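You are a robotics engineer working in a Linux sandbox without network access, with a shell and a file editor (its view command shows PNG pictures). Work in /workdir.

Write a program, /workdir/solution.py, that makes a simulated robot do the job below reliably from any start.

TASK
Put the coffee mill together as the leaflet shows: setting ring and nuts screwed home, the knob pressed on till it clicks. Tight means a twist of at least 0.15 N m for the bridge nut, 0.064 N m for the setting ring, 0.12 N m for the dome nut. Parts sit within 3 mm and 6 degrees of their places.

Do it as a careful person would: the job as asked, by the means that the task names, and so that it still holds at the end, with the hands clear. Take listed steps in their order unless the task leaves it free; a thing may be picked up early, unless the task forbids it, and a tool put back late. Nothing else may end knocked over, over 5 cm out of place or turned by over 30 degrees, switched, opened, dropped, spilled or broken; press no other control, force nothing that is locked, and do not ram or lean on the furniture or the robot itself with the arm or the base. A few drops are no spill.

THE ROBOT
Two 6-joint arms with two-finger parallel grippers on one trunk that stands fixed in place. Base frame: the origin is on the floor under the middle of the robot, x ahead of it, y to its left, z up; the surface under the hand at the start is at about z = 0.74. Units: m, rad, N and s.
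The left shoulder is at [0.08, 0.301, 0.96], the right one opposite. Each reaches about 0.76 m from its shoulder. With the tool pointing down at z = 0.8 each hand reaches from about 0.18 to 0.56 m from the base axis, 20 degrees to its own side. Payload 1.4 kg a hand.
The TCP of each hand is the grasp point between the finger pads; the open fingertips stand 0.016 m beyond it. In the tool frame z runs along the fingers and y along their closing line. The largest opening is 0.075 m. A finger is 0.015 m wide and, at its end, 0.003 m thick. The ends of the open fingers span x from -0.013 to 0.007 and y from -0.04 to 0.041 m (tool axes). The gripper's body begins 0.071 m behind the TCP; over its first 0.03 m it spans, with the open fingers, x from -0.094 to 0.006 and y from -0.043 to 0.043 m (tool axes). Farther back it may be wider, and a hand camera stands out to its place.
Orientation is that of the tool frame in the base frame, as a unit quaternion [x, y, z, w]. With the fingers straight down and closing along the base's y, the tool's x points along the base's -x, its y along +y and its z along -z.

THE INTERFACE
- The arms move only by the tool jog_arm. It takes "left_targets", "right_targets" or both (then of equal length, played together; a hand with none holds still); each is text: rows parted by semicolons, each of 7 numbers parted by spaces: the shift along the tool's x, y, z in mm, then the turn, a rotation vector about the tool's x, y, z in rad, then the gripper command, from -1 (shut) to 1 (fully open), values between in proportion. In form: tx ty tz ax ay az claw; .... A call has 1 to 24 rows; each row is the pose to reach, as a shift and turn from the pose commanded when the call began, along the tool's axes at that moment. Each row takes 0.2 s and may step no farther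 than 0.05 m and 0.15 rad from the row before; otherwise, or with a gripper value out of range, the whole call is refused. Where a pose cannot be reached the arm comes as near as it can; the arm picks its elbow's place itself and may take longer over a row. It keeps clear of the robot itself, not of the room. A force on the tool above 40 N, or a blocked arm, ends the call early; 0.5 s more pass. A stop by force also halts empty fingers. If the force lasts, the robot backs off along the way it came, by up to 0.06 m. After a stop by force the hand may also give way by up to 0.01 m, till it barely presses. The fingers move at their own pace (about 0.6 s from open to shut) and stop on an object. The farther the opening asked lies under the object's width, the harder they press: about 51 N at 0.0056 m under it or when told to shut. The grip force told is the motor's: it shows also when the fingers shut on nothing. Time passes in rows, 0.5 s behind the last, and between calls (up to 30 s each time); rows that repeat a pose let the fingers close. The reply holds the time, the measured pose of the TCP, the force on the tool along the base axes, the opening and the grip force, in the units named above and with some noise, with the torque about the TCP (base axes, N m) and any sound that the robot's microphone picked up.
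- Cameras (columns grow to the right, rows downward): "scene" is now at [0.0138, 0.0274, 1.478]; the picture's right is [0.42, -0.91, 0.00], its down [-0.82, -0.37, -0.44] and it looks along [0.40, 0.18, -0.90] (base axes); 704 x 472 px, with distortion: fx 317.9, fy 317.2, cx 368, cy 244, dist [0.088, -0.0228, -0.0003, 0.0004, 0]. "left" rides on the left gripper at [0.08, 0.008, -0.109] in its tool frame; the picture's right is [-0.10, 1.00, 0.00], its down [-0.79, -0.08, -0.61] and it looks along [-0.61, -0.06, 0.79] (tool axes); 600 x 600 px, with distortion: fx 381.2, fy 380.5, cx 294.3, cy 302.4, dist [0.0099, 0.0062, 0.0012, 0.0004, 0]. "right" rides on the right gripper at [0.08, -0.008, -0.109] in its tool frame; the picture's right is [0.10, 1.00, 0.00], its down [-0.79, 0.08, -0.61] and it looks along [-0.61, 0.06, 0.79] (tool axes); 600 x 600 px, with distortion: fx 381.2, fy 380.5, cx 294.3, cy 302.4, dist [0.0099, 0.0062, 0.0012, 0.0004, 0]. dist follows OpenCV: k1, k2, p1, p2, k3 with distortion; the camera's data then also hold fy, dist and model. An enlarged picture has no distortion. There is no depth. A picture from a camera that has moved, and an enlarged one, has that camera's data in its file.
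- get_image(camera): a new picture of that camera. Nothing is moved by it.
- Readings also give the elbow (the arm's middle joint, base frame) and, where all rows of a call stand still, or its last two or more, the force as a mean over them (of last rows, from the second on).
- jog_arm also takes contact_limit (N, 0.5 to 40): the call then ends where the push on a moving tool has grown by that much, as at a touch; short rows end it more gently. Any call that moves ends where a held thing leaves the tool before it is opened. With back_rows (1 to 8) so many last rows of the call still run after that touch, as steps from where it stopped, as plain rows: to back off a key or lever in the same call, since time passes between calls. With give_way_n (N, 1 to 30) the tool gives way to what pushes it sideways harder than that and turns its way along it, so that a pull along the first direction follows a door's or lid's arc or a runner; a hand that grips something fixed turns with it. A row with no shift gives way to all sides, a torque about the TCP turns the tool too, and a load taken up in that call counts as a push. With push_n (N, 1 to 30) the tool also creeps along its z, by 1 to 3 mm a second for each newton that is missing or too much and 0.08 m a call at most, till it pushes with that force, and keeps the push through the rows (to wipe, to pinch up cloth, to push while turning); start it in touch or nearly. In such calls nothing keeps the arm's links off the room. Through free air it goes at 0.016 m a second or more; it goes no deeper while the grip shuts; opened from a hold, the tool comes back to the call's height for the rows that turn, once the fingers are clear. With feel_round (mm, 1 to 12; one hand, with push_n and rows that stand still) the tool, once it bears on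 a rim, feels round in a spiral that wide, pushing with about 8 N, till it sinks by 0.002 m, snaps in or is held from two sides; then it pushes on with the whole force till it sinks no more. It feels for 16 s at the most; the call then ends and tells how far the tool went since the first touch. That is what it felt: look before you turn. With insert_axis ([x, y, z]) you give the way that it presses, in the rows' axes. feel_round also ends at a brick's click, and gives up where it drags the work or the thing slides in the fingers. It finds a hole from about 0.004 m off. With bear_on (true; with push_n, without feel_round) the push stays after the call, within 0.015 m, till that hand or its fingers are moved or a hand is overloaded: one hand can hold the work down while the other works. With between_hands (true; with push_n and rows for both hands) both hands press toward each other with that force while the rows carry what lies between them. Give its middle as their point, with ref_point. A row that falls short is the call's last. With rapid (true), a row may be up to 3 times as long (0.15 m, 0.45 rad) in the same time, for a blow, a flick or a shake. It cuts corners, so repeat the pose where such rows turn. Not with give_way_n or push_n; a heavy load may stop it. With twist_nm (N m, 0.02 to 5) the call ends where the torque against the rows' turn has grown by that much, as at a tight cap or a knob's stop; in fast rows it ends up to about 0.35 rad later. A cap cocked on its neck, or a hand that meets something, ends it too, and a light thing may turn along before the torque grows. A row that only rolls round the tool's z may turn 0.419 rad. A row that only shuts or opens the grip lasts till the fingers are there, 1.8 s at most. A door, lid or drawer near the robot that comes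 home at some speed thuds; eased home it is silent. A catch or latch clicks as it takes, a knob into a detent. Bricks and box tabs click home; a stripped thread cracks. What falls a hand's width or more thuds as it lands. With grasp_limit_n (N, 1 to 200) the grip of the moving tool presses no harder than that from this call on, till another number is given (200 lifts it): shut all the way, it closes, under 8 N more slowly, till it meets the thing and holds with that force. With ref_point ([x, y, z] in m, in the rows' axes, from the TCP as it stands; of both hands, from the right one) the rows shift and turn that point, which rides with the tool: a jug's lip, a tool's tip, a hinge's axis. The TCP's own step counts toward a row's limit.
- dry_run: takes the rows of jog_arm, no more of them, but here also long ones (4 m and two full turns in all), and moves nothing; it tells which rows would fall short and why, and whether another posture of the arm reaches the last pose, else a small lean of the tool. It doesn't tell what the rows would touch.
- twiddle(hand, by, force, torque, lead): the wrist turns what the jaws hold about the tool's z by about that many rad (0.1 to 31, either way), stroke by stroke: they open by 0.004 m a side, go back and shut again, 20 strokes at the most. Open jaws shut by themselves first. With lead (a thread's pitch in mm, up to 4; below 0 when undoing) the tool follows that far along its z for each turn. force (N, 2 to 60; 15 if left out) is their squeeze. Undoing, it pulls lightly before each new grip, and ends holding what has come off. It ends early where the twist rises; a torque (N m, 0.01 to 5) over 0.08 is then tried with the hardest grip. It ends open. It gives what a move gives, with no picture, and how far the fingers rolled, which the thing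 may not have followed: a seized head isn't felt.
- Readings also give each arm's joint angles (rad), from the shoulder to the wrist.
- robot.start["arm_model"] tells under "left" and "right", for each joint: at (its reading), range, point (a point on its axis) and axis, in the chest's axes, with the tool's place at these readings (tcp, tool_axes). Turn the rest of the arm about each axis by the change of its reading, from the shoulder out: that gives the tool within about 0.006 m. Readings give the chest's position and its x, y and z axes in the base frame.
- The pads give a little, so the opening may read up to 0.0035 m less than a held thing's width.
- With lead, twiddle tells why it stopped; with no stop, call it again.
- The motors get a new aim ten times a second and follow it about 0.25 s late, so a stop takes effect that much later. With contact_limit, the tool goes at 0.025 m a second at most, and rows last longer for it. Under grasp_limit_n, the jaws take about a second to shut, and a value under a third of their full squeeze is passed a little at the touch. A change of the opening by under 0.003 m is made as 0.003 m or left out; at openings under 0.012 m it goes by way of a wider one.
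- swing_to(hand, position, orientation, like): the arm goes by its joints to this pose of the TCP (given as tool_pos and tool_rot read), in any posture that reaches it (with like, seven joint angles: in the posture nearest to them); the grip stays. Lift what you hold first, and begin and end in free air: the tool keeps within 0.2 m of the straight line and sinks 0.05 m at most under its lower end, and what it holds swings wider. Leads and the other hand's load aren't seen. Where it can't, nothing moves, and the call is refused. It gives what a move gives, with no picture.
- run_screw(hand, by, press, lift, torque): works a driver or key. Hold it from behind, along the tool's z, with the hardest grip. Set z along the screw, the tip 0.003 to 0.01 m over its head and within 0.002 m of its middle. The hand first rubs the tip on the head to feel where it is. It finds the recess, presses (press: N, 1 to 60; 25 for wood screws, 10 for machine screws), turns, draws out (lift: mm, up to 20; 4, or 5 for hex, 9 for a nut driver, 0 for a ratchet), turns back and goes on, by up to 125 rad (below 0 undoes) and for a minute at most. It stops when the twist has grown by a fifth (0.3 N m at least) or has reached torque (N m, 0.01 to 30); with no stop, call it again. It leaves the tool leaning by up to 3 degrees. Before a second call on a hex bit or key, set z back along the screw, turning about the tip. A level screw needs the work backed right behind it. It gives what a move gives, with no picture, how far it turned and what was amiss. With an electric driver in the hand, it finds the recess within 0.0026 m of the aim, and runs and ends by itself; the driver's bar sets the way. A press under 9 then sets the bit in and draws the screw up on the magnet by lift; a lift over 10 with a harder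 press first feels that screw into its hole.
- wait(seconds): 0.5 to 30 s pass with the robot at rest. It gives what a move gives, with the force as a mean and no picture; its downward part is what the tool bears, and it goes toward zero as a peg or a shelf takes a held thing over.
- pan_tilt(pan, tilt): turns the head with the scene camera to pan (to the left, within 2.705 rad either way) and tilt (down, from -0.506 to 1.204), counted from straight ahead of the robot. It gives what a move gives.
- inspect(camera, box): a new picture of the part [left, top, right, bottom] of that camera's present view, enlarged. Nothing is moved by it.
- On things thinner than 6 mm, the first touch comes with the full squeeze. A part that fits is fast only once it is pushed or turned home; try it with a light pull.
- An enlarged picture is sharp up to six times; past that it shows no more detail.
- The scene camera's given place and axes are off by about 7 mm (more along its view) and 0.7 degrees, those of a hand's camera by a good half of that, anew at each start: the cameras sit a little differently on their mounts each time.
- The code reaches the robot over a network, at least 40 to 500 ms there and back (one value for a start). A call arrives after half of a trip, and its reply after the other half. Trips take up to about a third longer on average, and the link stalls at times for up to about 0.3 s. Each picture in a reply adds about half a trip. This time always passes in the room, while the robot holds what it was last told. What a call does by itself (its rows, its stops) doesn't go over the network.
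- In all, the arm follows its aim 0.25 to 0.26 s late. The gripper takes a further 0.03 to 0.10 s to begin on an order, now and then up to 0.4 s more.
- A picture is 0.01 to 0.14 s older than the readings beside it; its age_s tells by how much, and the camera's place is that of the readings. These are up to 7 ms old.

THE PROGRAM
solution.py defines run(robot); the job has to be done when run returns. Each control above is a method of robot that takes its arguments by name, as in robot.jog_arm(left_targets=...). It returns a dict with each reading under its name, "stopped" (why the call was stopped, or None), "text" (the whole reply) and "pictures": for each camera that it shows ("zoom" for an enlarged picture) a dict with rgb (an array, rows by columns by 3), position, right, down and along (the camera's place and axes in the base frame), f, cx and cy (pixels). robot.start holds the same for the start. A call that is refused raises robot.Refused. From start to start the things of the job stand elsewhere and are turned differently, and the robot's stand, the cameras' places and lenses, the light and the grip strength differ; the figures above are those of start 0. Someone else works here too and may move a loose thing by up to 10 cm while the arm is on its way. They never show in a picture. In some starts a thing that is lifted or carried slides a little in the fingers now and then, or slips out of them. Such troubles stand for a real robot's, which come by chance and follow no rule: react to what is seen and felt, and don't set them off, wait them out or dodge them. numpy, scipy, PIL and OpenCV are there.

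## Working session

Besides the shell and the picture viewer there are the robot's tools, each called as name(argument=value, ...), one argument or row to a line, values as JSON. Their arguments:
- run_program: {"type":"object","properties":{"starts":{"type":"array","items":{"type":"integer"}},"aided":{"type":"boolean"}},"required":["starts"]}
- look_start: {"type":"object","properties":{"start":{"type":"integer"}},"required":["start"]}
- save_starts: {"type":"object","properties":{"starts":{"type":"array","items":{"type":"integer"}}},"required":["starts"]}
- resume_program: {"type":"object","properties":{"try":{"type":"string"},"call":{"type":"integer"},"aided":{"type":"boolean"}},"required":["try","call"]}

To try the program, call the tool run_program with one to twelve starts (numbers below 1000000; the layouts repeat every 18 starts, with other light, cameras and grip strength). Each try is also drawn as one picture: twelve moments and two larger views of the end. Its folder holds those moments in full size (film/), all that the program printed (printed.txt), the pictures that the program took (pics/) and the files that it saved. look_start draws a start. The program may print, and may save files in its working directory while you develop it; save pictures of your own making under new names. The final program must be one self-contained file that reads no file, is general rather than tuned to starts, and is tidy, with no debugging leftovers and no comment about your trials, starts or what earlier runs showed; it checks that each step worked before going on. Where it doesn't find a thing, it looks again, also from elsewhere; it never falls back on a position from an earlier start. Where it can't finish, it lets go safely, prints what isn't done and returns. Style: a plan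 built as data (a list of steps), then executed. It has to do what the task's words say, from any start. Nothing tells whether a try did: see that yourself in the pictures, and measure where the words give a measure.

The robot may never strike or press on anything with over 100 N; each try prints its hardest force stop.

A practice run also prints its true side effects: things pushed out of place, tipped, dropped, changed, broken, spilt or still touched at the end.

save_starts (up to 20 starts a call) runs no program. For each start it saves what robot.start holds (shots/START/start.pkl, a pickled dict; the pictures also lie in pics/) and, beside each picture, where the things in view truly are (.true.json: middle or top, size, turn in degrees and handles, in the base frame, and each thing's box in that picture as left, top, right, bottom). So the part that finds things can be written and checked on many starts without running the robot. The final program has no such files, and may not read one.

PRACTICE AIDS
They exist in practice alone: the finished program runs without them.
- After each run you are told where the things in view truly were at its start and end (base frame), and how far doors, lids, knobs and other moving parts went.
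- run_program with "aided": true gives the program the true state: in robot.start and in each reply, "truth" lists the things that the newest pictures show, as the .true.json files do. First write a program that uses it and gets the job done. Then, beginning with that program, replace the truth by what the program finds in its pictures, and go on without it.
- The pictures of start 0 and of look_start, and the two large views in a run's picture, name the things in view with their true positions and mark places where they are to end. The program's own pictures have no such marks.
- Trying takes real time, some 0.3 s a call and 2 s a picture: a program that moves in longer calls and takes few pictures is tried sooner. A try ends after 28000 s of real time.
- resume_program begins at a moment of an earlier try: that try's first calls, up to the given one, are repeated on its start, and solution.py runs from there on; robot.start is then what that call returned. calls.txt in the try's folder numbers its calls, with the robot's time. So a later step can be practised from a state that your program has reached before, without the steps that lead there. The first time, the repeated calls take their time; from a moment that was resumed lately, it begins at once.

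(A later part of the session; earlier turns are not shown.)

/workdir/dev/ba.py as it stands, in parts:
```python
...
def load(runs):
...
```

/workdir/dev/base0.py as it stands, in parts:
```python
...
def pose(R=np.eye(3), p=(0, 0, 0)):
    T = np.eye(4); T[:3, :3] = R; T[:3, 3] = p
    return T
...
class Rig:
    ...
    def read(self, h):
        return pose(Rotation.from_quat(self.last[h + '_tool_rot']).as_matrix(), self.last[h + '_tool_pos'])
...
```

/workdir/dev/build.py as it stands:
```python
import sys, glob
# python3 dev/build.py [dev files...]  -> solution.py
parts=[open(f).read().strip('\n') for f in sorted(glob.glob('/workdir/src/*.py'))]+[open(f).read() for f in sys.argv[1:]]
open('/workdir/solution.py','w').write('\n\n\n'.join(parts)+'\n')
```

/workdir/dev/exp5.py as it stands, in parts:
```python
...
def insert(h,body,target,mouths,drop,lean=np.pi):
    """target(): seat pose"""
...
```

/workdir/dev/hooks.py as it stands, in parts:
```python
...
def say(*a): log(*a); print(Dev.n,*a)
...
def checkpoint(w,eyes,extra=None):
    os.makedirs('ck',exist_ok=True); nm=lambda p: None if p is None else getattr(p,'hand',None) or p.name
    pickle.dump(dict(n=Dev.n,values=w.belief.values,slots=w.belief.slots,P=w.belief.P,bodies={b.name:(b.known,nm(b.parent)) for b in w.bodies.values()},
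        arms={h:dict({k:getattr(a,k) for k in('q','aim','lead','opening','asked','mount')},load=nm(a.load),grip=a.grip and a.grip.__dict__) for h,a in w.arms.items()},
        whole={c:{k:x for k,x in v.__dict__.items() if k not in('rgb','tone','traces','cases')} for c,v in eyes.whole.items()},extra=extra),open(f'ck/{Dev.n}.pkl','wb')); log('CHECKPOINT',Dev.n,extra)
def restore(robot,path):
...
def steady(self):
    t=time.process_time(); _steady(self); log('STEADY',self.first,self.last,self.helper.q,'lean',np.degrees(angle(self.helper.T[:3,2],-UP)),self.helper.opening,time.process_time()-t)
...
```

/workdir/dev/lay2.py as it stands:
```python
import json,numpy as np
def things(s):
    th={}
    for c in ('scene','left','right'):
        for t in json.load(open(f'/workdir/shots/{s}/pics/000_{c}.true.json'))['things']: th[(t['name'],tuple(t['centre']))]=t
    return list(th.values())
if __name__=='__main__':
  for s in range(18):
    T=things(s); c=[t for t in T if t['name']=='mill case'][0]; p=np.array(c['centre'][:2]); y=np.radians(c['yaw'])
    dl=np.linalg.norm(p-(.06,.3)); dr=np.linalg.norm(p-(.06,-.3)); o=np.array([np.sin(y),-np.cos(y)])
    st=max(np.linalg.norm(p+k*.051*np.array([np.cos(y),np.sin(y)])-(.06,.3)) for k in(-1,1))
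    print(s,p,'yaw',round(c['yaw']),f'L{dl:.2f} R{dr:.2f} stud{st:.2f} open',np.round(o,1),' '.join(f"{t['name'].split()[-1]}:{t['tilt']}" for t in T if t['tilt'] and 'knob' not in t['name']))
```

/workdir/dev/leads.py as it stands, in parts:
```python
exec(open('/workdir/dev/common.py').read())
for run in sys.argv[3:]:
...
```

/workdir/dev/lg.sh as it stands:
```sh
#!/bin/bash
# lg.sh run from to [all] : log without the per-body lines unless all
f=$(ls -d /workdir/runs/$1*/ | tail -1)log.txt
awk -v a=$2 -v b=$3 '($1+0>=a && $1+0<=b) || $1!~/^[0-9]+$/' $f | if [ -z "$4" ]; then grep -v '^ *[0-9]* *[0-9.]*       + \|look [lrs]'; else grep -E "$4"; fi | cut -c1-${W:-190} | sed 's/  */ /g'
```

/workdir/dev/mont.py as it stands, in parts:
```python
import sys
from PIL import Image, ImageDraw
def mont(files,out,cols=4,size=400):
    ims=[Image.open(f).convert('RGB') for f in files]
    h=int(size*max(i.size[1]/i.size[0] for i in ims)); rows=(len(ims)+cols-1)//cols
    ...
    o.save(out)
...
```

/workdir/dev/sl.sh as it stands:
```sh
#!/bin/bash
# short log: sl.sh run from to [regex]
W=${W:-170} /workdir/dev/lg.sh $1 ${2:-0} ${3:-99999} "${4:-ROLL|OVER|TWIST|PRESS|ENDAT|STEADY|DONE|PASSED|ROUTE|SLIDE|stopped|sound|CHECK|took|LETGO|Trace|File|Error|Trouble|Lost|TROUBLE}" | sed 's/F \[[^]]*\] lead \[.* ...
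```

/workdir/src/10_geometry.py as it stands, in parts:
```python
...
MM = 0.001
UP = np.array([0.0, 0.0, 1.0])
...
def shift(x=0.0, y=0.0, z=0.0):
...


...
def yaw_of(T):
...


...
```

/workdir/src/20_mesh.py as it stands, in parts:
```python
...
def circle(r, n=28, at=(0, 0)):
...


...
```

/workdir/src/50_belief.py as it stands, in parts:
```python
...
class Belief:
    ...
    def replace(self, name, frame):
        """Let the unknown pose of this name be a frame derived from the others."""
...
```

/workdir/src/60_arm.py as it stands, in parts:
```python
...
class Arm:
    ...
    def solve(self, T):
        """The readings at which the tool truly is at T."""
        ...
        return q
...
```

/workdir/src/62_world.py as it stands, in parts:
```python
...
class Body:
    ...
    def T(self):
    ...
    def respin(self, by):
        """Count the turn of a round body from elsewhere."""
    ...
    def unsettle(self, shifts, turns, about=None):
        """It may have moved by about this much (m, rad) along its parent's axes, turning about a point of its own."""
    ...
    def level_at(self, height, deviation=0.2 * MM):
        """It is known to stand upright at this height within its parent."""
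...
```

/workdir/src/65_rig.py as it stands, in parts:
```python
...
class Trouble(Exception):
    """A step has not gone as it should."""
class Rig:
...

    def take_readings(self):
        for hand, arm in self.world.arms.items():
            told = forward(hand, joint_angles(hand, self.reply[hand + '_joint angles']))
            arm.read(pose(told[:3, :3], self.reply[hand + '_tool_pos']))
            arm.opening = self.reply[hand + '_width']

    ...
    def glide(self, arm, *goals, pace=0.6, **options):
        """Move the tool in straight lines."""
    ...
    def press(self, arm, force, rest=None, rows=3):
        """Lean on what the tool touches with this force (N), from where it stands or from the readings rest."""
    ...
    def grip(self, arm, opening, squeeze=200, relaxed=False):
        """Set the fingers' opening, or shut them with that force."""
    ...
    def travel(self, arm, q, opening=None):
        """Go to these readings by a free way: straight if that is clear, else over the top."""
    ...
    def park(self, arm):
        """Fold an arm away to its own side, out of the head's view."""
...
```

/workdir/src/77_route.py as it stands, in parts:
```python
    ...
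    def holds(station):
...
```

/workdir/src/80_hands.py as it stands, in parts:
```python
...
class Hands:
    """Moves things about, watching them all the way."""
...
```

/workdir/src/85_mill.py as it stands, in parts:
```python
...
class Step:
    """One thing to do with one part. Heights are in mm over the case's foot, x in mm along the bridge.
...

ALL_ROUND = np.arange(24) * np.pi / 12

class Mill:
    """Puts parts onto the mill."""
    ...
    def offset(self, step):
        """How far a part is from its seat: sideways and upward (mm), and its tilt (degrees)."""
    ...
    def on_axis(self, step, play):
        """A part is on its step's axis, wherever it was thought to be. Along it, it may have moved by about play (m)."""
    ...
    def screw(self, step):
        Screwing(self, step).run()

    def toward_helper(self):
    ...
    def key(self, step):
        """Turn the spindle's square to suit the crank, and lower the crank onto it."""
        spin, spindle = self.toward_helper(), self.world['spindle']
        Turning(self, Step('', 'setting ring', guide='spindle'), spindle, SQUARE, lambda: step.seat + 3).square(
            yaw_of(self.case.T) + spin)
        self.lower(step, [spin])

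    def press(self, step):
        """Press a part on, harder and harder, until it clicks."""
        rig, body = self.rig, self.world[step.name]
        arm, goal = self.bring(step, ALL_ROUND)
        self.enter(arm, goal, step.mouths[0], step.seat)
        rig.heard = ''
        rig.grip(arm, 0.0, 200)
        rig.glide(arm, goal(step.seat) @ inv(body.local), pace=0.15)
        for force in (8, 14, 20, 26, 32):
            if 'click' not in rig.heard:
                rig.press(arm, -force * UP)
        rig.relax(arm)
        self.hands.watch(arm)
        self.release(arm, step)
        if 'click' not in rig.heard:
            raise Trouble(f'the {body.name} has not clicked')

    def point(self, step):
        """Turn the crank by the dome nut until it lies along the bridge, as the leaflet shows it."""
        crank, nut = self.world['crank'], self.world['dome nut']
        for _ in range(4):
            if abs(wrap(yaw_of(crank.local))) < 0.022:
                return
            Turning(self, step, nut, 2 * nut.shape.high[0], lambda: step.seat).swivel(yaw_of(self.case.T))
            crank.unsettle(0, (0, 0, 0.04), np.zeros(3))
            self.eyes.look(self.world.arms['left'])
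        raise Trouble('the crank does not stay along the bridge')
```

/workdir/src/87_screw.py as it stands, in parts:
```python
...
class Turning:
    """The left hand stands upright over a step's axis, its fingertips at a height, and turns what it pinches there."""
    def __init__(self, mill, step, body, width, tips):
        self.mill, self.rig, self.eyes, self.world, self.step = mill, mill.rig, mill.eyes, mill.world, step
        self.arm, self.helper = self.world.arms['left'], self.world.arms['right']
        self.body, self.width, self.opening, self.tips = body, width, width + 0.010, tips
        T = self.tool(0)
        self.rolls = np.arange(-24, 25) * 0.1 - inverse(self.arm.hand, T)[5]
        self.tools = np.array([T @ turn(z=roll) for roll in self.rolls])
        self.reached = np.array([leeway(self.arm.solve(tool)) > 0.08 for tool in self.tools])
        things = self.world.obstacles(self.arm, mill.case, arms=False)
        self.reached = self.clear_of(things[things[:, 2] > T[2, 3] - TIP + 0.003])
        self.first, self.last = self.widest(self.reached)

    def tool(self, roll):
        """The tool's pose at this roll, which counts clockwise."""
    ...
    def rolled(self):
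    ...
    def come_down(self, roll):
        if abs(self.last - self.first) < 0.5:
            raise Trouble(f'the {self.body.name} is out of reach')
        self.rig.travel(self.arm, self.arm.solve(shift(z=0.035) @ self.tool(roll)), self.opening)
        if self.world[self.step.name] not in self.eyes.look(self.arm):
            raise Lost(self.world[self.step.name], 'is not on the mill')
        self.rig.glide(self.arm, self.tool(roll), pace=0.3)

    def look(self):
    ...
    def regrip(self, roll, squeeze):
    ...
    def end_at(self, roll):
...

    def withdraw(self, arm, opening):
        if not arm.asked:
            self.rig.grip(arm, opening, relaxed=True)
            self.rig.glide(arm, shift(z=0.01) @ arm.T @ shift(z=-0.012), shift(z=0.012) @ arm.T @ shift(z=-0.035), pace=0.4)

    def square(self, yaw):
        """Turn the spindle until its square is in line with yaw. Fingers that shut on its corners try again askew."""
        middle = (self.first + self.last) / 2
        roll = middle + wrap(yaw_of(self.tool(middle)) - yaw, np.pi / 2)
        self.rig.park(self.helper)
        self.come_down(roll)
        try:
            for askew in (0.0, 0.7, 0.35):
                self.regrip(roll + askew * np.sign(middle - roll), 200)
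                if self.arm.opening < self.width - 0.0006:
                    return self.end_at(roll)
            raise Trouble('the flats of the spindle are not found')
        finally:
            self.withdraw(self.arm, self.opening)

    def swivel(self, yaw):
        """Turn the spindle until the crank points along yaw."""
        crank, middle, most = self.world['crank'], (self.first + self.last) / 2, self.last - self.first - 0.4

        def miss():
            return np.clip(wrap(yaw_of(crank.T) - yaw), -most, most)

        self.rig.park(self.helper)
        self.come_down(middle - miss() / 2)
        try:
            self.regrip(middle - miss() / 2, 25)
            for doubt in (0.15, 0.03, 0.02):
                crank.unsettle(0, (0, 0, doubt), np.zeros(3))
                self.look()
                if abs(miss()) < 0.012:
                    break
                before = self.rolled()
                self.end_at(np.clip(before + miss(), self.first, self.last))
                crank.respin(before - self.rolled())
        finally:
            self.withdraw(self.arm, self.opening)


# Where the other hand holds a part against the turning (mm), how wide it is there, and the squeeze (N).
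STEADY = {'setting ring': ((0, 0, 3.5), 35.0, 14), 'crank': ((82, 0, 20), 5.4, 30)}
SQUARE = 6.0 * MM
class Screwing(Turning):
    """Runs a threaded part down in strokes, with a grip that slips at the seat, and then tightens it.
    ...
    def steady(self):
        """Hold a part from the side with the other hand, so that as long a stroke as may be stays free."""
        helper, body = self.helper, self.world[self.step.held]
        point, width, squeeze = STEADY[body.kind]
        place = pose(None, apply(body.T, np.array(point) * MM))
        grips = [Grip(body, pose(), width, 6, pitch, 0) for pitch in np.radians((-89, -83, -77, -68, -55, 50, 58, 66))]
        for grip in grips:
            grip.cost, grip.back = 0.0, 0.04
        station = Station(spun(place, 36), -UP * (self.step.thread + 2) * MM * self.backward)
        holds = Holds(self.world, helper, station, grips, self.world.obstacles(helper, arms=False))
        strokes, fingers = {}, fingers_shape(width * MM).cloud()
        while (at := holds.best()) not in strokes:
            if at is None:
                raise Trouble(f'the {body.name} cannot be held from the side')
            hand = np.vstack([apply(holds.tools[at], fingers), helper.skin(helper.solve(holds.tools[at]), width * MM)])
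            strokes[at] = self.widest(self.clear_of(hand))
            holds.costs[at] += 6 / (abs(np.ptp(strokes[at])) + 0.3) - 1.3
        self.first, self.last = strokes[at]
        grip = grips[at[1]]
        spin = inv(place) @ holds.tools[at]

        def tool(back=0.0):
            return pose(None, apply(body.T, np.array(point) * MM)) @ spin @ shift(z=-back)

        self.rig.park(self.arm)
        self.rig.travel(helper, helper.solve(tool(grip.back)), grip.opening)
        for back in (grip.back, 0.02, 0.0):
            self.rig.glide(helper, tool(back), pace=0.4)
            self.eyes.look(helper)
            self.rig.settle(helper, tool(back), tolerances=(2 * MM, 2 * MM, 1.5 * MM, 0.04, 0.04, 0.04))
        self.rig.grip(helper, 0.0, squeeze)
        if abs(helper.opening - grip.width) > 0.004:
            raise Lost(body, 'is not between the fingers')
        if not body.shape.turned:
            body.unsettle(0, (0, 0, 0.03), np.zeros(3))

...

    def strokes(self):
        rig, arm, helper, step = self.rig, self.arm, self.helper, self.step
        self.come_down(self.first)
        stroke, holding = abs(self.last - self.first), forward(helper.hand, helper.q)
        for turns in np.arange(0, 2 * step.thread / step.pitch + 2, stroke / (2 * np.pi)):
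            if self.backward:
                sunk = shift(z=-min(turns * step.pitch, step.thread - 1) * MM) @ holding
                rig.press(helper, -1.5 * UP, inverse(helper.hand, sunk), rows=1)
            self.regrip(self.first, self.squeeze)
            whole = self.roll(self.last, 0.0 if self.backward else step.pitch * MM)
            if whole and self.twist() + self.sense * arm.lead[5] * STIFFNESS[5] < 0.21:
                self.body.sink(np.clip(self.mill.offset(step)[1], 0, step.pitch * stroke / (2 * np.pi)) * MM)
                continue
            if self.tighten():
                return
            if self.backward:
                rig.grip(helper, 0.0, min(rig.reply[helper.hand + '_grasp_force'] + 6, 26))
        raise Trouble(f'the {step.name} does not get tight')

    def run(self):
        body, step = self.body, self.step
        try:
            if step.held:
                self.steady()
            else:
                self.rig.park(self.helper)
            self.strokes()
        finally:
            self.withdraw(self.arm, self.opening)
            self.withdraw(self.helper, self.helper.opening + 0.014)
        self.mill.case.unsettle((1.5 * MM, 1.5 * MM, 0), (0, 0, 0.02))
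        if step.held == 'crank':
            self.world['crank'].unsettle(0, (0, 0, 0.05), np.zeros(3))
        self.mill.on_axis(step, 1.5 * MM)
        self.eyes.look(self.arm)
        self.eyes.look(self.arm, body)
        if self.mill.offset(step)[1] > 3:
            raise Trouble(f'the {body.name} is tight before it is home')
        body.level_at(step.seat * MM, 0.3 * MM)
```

```bash
cd /workdir; python3 - <<'E'
p='/workdir/src/87_screw.py'; s=open(p).read()
s=s.replace("""# Where the other hand holds a part against the turning (mm), how wide it is there, and the squeeze (N).
STEADY = {'setting ring': ((0, 0, 3.5), 35.0, 14), 'crank': ((82, 0, 20), 5.4, 30)}""",
"""# Where the other hand holds a part against the turning, how wide it is there, and how far the fingers reach past it (mm).
STEADY = {'setting ring': ((0, 0, 3.5), 35.0, 6), 'crank': ((82, 0, 21), 5.4, 11)}""")
s=s.replace("point, width, squeeze = STEADY","point, width, depth = STEADY").replace("pose(), width, 6, pitch","pose(), width, depth, pitch")
s=s.replace("""        strokes, fingers = {}""","""        if body.kind == 'crank':
            holds.costs[np.abs(holds.tools[..., :3, 1] @ body.T[:3, 1]) < 0.62] = np.inf
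        strokes, fingers = {}""")
s=s.replace("self.rig.grip(helper, 0.0, squeeze)","self.rig.grip(helper, 0.0, 14)")
s=s.replace("""        if not body.shape.turned:
            body.unsettle""","""        if body.kind == 'crank':
            self.rig.grip(helper, 0.012, relaxed=True)
            body.unsettle""")
s=s.replace("""        self.rig.park(self.arm)
        self.rig.travel(helper, helper.solve(tool(grip.back)), grip.opening)
""","""        self.rig.park(self.arm)
        self.rig.travel(helper, helper.solve(tool(grip.back)), grip.opening)
        self.engaged.append((helper, grip.opening))
""")
s=s.replace("""        self.rig.glide(self.arm, self.tool(roll), pace=0.3)
""","""        self.engaged.append((self.arm, self.opening))
        self.rig.glide(self.arm, self.tool(roll), pace=0.3)
""")
a=s.index("    def withdraw"); b=s.index("    def square")
s=s[:a]+'''    def __enter__(self):
        return self

    def __exit__(self, *_):
        for arm, opening in reversed(self.engaged):
            self.rig.grip(arm, opening, relaxed=True)
            self.rig.glide(arm, *(shift(z=0.011) @ arm.T @ shift(z=-back) for back in (0.012, 0.035)), pace=0.4)

'''+s[b:]
s=s.replace("        T = self.tool(0)\n","        self.engaged = []\n        T = self.tool(0)\n")
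s=s.replace("""        try:
            for askew in (0.0, 0.7, 0.35):
                self.regrip(roll + askew * np.sign(middle - roll), 200)
                if self.arm.opening < self.width - 0.0006:
                    return self.end_at(roll)
            raise Trouble('the flats of the spindle are not found')
        finally:
            self.withdraw(self.arm, self.opening)
""","""        for askew in (0.0, 0.7, 0.35):
            self.regrip(roll + askew * np.sign(middle - roll), 200)
            if self.arm.opening < self.width - 0.0006:
                return self.end_at(roll)
        raise Trouble('the flats of the spindle are not found')
""")
s=s.replace("""        try:
            self.regrip(middle - miss() / 2, 25)
            for doubt in (0.15, 0.03, 0.02):
                crank.unsettle(0, (0, 0, doubt), np.zeros(3))
                self.look()
                if abs(miss()) < 0.012:
                    break
                before = self.rolled()
                self.end_at(np.clip(before + miss(), self.first, self.last))
                crank.respin(before - self.rolled())
        finally:
            self.withdraw(self.arm, self.opening)
""","""        self.regrip(middle - miss() / 2, 25)
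        for doubt in (0.15, 0.03, 0.02):
            crank.unsettle(0, (0, 0, doubt), np.zeros(3))
            self.eyes.look(self.arm)
            if abs(miss()) < 0.012:
                break
            before = self.rolled()
            self.end_at(np.clip(before + miss(), self.first, self.last))
            crank.respin(before - self.rolled())
""")
a=s.index("    def run(self):")
s=s[:a].rstrip()+'\n'
s=s.replace("""    def strokes(self):
        rig, arm, helper, step = self.rig, self.arm, self.helper, self.step
""","""    def run(self):
        rig, arm, helper, step = self.rig, self.arm, self.helper, self.step
        if step.held:
            self.steady()
        else:
            rig.park(helper)
""")
open(p,'w').write(s)
p='/workdir/src/85_mill.py'; s=open(p).read()
s=s.replace("""        Screwing(self, step).run()
""","""        body, arm = self.world[step.name], self.world.arms['left']
        with Screwing(self, step) as screwing:
            screwing.run()
        self.case.unsettle((1.5 * MM, 1.5 * MM, 0), (0, 0, 0.02))
        if step.held == 'crank':
            self.world['crank'].unsettle(0, (0.02, 0.02, 0.05), np.zeros(3))
        self.on_axis(step, 1.5 * MM)
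        self.eyes.look(arm)
        self.eyes.look(arm, body)
        if self.offset(step)[1] > 3:
            raise Trouble(f'the {body.name} is tight before it is home')
        body.level_at(step.seat * MM, 0.3 * MM)
""")
s=s.replace("""        Turning(self, Step('', 'setting ring', guide='spindle'), spindle, SQUARE, lambda: step.seat + 3).square(
            yaw_of(self.case.T) + spin)
""","""        with Turning(self, Step('', 'setting ring', guide='spindle'), spindle, SQUARE, lambda: step.seat + 3) as turning:
            turning.square(yaw_of(self.case.T) + spin)
""")
s=s.replace("""            Turning(self, step, nut, 2 * nut.shape.high[0], lambda: step.seat).swivel(yaw_of(self.case.T))
""","""            with Turning(self, step, nut, 2 * nut.shape.high[0], lambda: step.seat) as turning:
                turning.swivel(yaw_of(self.case.T))
""")
s=s.replace("""        for force in (8, 14, 20, 26, 32):
            if 'click' not in rig.heard:
                rig.press(arm, -force * UP)
""","""        for force in (8, 13, 18, 23, 28, 33):
            if not rig.clicked():
                rig.press(arm, -force * UP)
""").replace("        if 'click' not in rig.heard:\n            raise","        if not rig.clicked():\n            raise")
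open(p,'w').write(s)
p='/workdir/src/65_rig.py'; s=open(p).read()
s=s.replace("    def take_readings","""    def clicked(self):
        return 'snap' in self.heard or 'click' in self.heard

    def take_readings""")
open(p,'w').write(s)
E
cat > dev/exp12.py <<'E'
@guarded
def run(robot):
    w,rig,eyes,_=restore(robot,'/workdir/runs/024_start14/ck/1332.pkl'); h=Hands(rig,eyes); m=Mill(h); arm=w.arms['left']
    for st in [Step('screw','dome nut',148.5,guide='spindle',thread=-.6,pitch=1.0,torque=.45,held='crank'),Step('press','knob',147.5,(164.6,),'crank',x=82),Step('point','dome nut',152,guide='spindle')]:
        try: getattr(m,st.action)(st)
        except Trouble as e: say('TROUBLE',e)
        checkpoint(w,eyes,st.name)
E
python3 dev/build.py dev/hooks.py dev/surv.py dev/exp12.py && python3 -c "import solution"
```

```text
(no output)
```

resume_program(
  try="024_start14",
  call=1332,
  aided=true,
)

```text
start 14: the program ran to its end; ended at 2439 s after 83 calls; force stops 0; side effects: none; picture: runs/025_start14/film.png
truly, at the start (base frame, m): mill case middle [0.307, 0.142, 0.804], turned -108.0 degrees; grounds drawer middle [0.404, 0.56, 0.77], turned 150.0 degrees; ring burr middle [0.45, 0.431, 0.759], turned -123.0 degrees; burr spindle middle [0.344, 0.369, 0.802], turned -119.0 degrees; mill funnel middle [0.271, 0.476, 0.768], turned -90.0 degrees; bearing bridge middle [0.289, 0.338, 0.763], turned -90.0 degrees; spindle bush middle [0.475, -0.077, 0.757], turned -106.0 degrees; thrust washer middle [0.454, -0.152, 0.76], turned -106.0 degrees; lock washer middle [0.39, -0.054, 0.76], turned -106.0 degrees; mill crank middle [0.359, -0.167, 0.772], turned -106.0 degrees; bridge nut middle [0.228, 0.398, 0.755], turned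 -27.0 degrees; setting ring middle [0.413, -0.2, 0.754], turned 130.0 degrees; dome nut middle [0.263, -0.094, 0.758], turned 11.0 degrees; crank knob middle [0.318, -0.106, 0.762], turned 146.0 degrees; burr parts board middle [0.355, 0.4, 0.749], turned -90.0 degrees; crank parts board middle [0.361, -0.141, 0.752], turned -106.0 degrees
truly, at the end (base frame, m): mill case middle [0.311, 0.144, 0.804], turned -109.0 degrees; grounds drawer middle [0.404, 0.56, 0.77], turned 150.0 degrees; ring burr middle [0.311, 0.144, 0.811], turned -138.0 degrees; burr spindle middle [0.311, 0.144, 0.845], turned -22.0 degrees; mill funnel middle [0.311, 0.144, 0.83], turned -154.0 degrees; bearing bridge middle [0.311, 0.144, 0.852], turned -110.0 degrees; lock washer middle [0.312, 0.144, 0.877], turned -168.0 degrees; mill crank middle [0.298, 0.107, 0.892], turned -110.0 degrees; bridge nut middle [0.294, 0.096, 0.862], turned -139.0 degrees; bridge nut middle [0.328, 0.192, 0.862], turned 46.0 degrees; setting ring middle [0.311, 0.144, 0.871], turned -52.0 degrees; dome nut middle [0.311, 0.144, 0.897], turned -56.0 degrees; crank knob middle [0.283, 0.067, 0.906], turned 88.0 degrees; burr parts board middle [0.355, 0.4, 0.749], turned -90.0 degrees; crank parts board middle [0.362, -0.141, 0.752], turned -106.0 degrees; mill leaflet middle [0.685, 0.101, 0.873], turned -88.0 degrees
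1353 TROUBLE the crank is not between the fingers
1415 cpu 8 t 2438.9
```

```bash
cd /workdir; W=150 dev/sl.sh 025 0 2000 'DONE|ENDAT|PRESS|heard' | head -12;  W=150 dev/lg.sh 025 1333 1352 'settle|crank ' | head -8; python3 - <<'E'
import pickle
c=pickle.load(open('/workdir/runs/025_start14/calls.pkl','rb'))
for x in c:
    r=x.get('reply',{})
    if 1348<=x['n']<=1352 and 'right_width' in r: print(x['n'],r['t'],r['right_width'],r['right_grasp_force'],r['right_force'],x['args'].get('grasp_limit_n'))
E
python3 dev/mont.py 2 450 $(ls runs/025_start14/ov/13[34]*.jpg | tail -1) runs/025_start14/film/11*.png
```

```text
1393 2407.6 jog_arm {'heard': 'snap'}
1393 2407.6 PRESS [-0. -0. -8.] True [232.66 122.92 912.44] Mz 0.04 l6 -2 0.0264 57.1
1398 2413.3 DONE press knob [ 0.24 -0.88 1.14] [([0.233, 0.119, 0.906], 36.0, 0)]
1408 2431.8 ENDAT 0.08 0.09 0.0169 [([0.31, 0.144, 0.845], -24.0, 1)] [([0.296, 0.107, 0.892], -111.0, 1)] 174.75435786726726
1410 2433.4 ENDAT 0.06 0.07 0.0169 [([0.311, 0.144, 0.845], -22.0, 1)] [([0.297, 0.106, 0.892], -110.0, 1)] 175.95046716826766
1415 2438.9 DONE point dome nut [ 0.18 -4.17 2.96] [([0.311, 0.144, 0.897], -56.0, 0)]
1337 2321.8 + crank n179 q0.69 s 1.5 mv [-0.1 0.2 -0.8 0.3 0. 0.3] err -1.3 2.5 -2.1 tilt 2.1/0 yaw -0.1
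1338 2323.3 settle True 1 [-0. -0.8 2.2 0.3 0.3 -0.1] -> [-0.7 0.4 0.8 -0.1 0. -0. ]
1340 2325.3 + crank n159 q0.68 s 0.7 mv [-0.2 0.2 -0.5 0.1 0.1 0.2] err -1.3 2.3 -2.1 tilt 2.1/0 yaw -0.1
1343 2328.9 settle True 3 [-0.4 2. 6.2 0.8 -0.3 0.2] -> [ 0.6 0.8 0.3 -0.6 -1.2 0.2]
1345 2330.7 + crank n105 q0.71 s17.2 mv [-0.6 -1.3 -0.3 -0. 0.3 0.5] err -0.5 1.3 -1.1 tilt 2.1/1 yaw -0.2
1349 2335.2 settle True 4 [-3.1 1.8 -1.7 -0. -1. 0.2] -> [-0.7 -1. -1. -0.3 0.1 -0.3]
1348 2334.2 0.0191 0.6 [5.0, 1.5, 1.1] None
1349 2335.2 0.0191 0.3 [2.0, -1.5, 0.7] None
1350 2336.3 0.0166 13.3 [3.5, 0.0, -0.3] 14
1351 2337.5 0.0166 13.8 [-0.2, -0.9, 0.9] None
1352 2338.5 0.0196 0.1 [-3.2, -3.2, -1.3] 200
```

View /tmp/m.png

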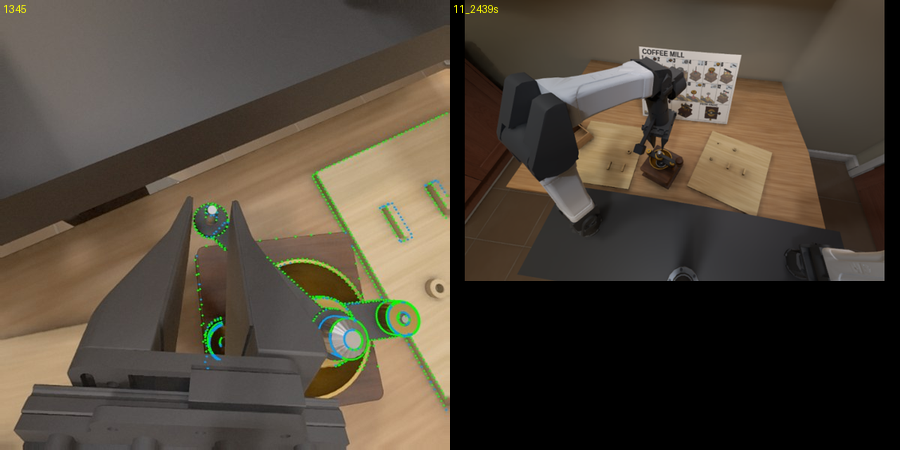

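```bash
cd /workdir; python3 - <<'E'
p='/workdir/src/87_screw.py'; s=open(p).read()
s=s.replace("((82, 0, 21), 5.4, 11)","((82, 0, 21), 11.0, 10)")
s=s.replace("if abs(helper.opening - grip.width) > 0.004:","if helper.opening < grip.width - 0.008:")
s=s.replace("self.rig.grip(helper, 0.012, relaxed=True)","self.rig.grip(helper, helper.opening + 0.007, relaxed=True)")
open(p,'w').write(s)
p='/workdir/src/85_mill.py'; s=open(p).read()
s=s.replace("""            self.world['crank'].unsettle(0, (0.02, 0.02, 0.05), np.zeros(3))
""","""            self.world['crank'].unsettle(0, 0.05, np.zeros(3))
            self.world['crank'].level_at(step.seat * MM - HUB, 0.5 * MM)
""").replace("ALL_ROUND = ","HUB, SQUARE = 9.5 * MM, 6.0 * MM\nALL_ROUND = ")
open(p,'w').write(s)
E
sed -i '/^SQUARE = /d' src/87_screw.py
sed -i "s/,Step('press'.*\]:/]:/" dev/exp12.py
python3 dev/build.py dev/hooks.py dev/surv.py dev/exp12.py && python3 -c "import solution"
```

```text
(no output)
```

resume_program(
  try="024_start14",
  call=1332,
  aided=true,
)

```text
start 14: the program ran to its end; ended at 2340 s after 19 calls; force stops 0; side effects: none; picture: runs/026_start14/film.png
truly, at the start (base frame, m): mill case middle [0.307, 0.142, 0.804], turned -108.0 degrees; grounds drawer middle [0.404, 0.56, 0.77], turned 150.0 degrees; ring burr middle [0.45, 0.431, 0.759], turned -123.0 degrees; burr spindle middle [0.344, 0.369, 0.802], turned -119.0 degrees; mill funnel middle [0.271, 0.476, 0.768], turned -90.0 degrees; bearing bridge middle [0.289, 0.338, 0.763], turned -90.0 degrees; spindle bush middle [0.475, -0.077, 0.757], turned -106.0 degrees; thrust washer middle [0.454, -0.152, 0.76], turned -106.0 degrees; lock washer middle [0.39, -0.054, 0.76], turned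 -106.0 degrees; mill crank middle [0.359, -0.167, 0.772], turned -106.0 degrees; bridge nut middle [0.228, 0.398, 0.755], turned -27.0 degrees; setting ring middle [0.413, -0.2, 0.754], turned 130.0 degrees; dome nut middle [0.263, -0.094, 0.758], turned 11.0 degrees; crank knob middle [0.318, -0.106, 0.762], turned 146.0 degrees; burr parts board middle [0.355, 0.4, 0.749], turned -90.0 degrees; crank parts board middle [0.361, -0.141, 0.752], turned -106.0 degrees
truly, at the end (base frame, m): mill case middle [0.311, 0.144, 0.804], turned -109.0 degrees; grounds drawer middle [0.404, 0.56, 0.77], turned 150.0 degrees; ring burr middle [0.311, 0.144, 0.811], turned -138.0 degrees; mill funnel middle [0.311, 0.144, 0.83], turned -154.0 degrees; bearing bridge middle [0.311, 0.144, 0.852], turned -110.0 degrees; mill crank middle [0.274, 0.131, 0.892], turned -160.0 degrees; bridge nut middle [0.294, 0.096, 0.862], turned -139.0 degrees; bridge nut middle [0.328, 0.192, 0.862], turned 46.0 degrees; setting ring middle [0.311, 0.144, 0.871], turned -102.0 degrees; dome nut middle [0.311, 0.144, 0.897], turned -106.0 degrees; crank knob middle [0.319, -0.106, 0.762], turned 146.0 degrees; crank parts board middle [0.362, -0.141, 0.752], turned -106.0 degrees; burr parts board middle [0.355, 0.4, 0.749], turned -90.0 degrees; mill leaflet middle [0.685, 0.101, 0.873], turned -88.0 degrees
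1351 TROUBLE the dome nut is out of reach
1351 cpu 2 t 2340.2
```

```bash
cd /workdir; dev/sl.sh 026 0 2000 'TWIST' | awk '{printf "%s(%s) ",$4,$8}' | cut -c1-1500; echo; dev/sl.sh 026 0 2000 'OVER|heard|STEADY' | head -14
```

```text
1348 2335.4 STEADY -1.9153407559395523 -1.9153407559395523 [ 0.84 0.9 1.2 1.25 -0.86 1.26] lean 50.93317624184656 0.0237 1.2601459799999999
```

```bash
cd /workdir; cat > dev/draw18.py <<'E'
import sys; sys.path.insert(0,'/workdir/dev')
from lay2 import *
import cv2
S=235; W,H=int(1.15*S),int(.66*S)
def px(p): return (int((.7-p[1])*S*16),int((.72-p[0])*S*16))
def rect(im,c,sz,yaw,col,th=1):
    R=np.array([[np.cos(yaw),-np.sin(yaw)],[np.sin(yaw),np.cos(yaw)]]); P=[c[:2]+R@(np.array(s)*sz[:2]/2) for s in((1,1),(-1,1),(-1,-1),(1,-1))]
    cv2.polylines(im,[np.array([px(p) for p in P])],True,col,th,cv2.LINE_AA,4); return R
def draw(s):
    im=np.full((H,W,3),255,np.uint8); cv2.rectangle(im,(0,0),(W-1,H-1),(0,0,0)); rect(im,np.array([.025,0]),np.array([.25,.9]),0,(90,90,90))
    for y in(.3,-.3): cv2.circle(im,px((.06,y)),int(.42*S*16),(215,215,215),1,cv2.LINE_AA,4)
    for t in things(s):
        c=np.array(t['centre']); col={'mill case':(0,0,200),'grounds drawer':(0,140,0)}.get(t['name'],(0,160,220) if 'board' in t['name'] else (200,0,0))
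        R=rect(im,c,np.array(t['size']),np.radians(t['yaw']),col)
        if t['name'] in('mill case','grounds drawer'): cv2.line(im,px(c),px(c[:2]+R@(0,-.09)),col,1,cv2.LINE_AA,4)
    cv2.putText(im,str(s),(3,14),0,.5,(0,0,0)); return im
def sheet(ims): cv2.imwrite('/tmp/m.png',np.vstack([np.hstack((ims+[ims[0]*0]*2)[k:k+5]) for k in range(0,20,5)]))
if __name__=='__main__': sheet([draw(s) for s in range(18)])
E
python3 dev/draw18.py
```

```text
(no output)
```

View /tmp/m.png

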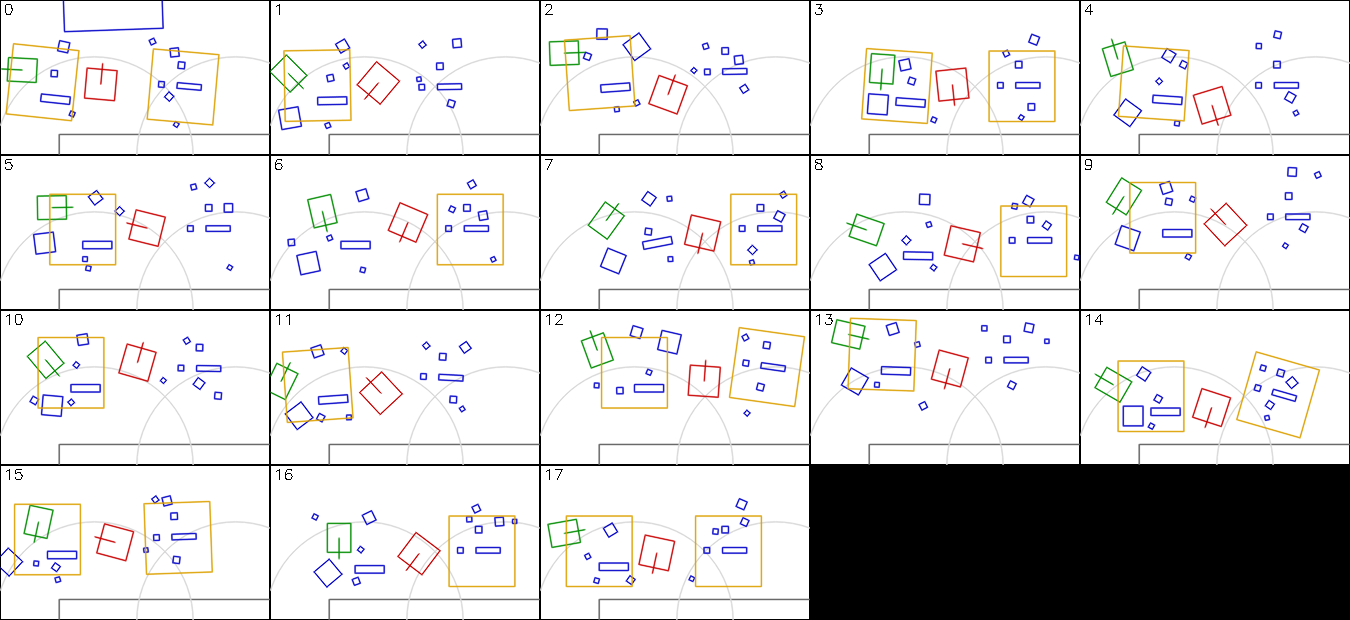

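```bash
cd /workdir && wc -l src/*.py dev/*.py | tail -60
```

```text
     9 src/00_head.py
    79 src/10_geometry.py
    99 src/20_mesh.py
   164 src/30_view.py
    80 src/35_kinematics.py
    82 src/40_shapes.py
    48 src/42_hand.py
    11 src/45_rest.py
    89 src/50_belief.py
   119 src/55_match.py
    85 src/60_arm.py
   118 src/62_world.py
   193 src/65_rig.py
    94 src/70_eyes.py
   113 src/75_holds.py
    89 src/77_route.py
   125 src/80_hands.py
   183 src/85_mill.py
   220 src/87_screw.py
   123 dev/ba.py
    79 dev/base0.py
     4 dev/build.py
     3 dev/common.py
    54 dev/dims.py
    18 dev/draw18.py
    13 dev/exp1.py
     9 dev/exp10.py
    18 dev/exp11.py
     7 dev/exp12.py
    55 dev/exp2.py
    23 dev/exp3.py
    36 dev/exp4.py
    65 dev/exp5.py
    25 dev/exp6.py
    35 dev/exp7.py
    14 dev/exp7a.py
    25 dev/exp8.py
    27 dev/exp9.py
    69 dev/fingerfit.py
    13 dev/fr.py
   147 dev/hooks.py
    15 dev/lay.py
    12 dev/lay2.py
     8 dev/leadcmp.py
     9 dev/leads.py
    11 dev/mont.py
     9 dev/overlay0.py
    42 dev/shapes_par.py
    23 dev/surv.py
    11 dev/tq.py
  3002 total
```

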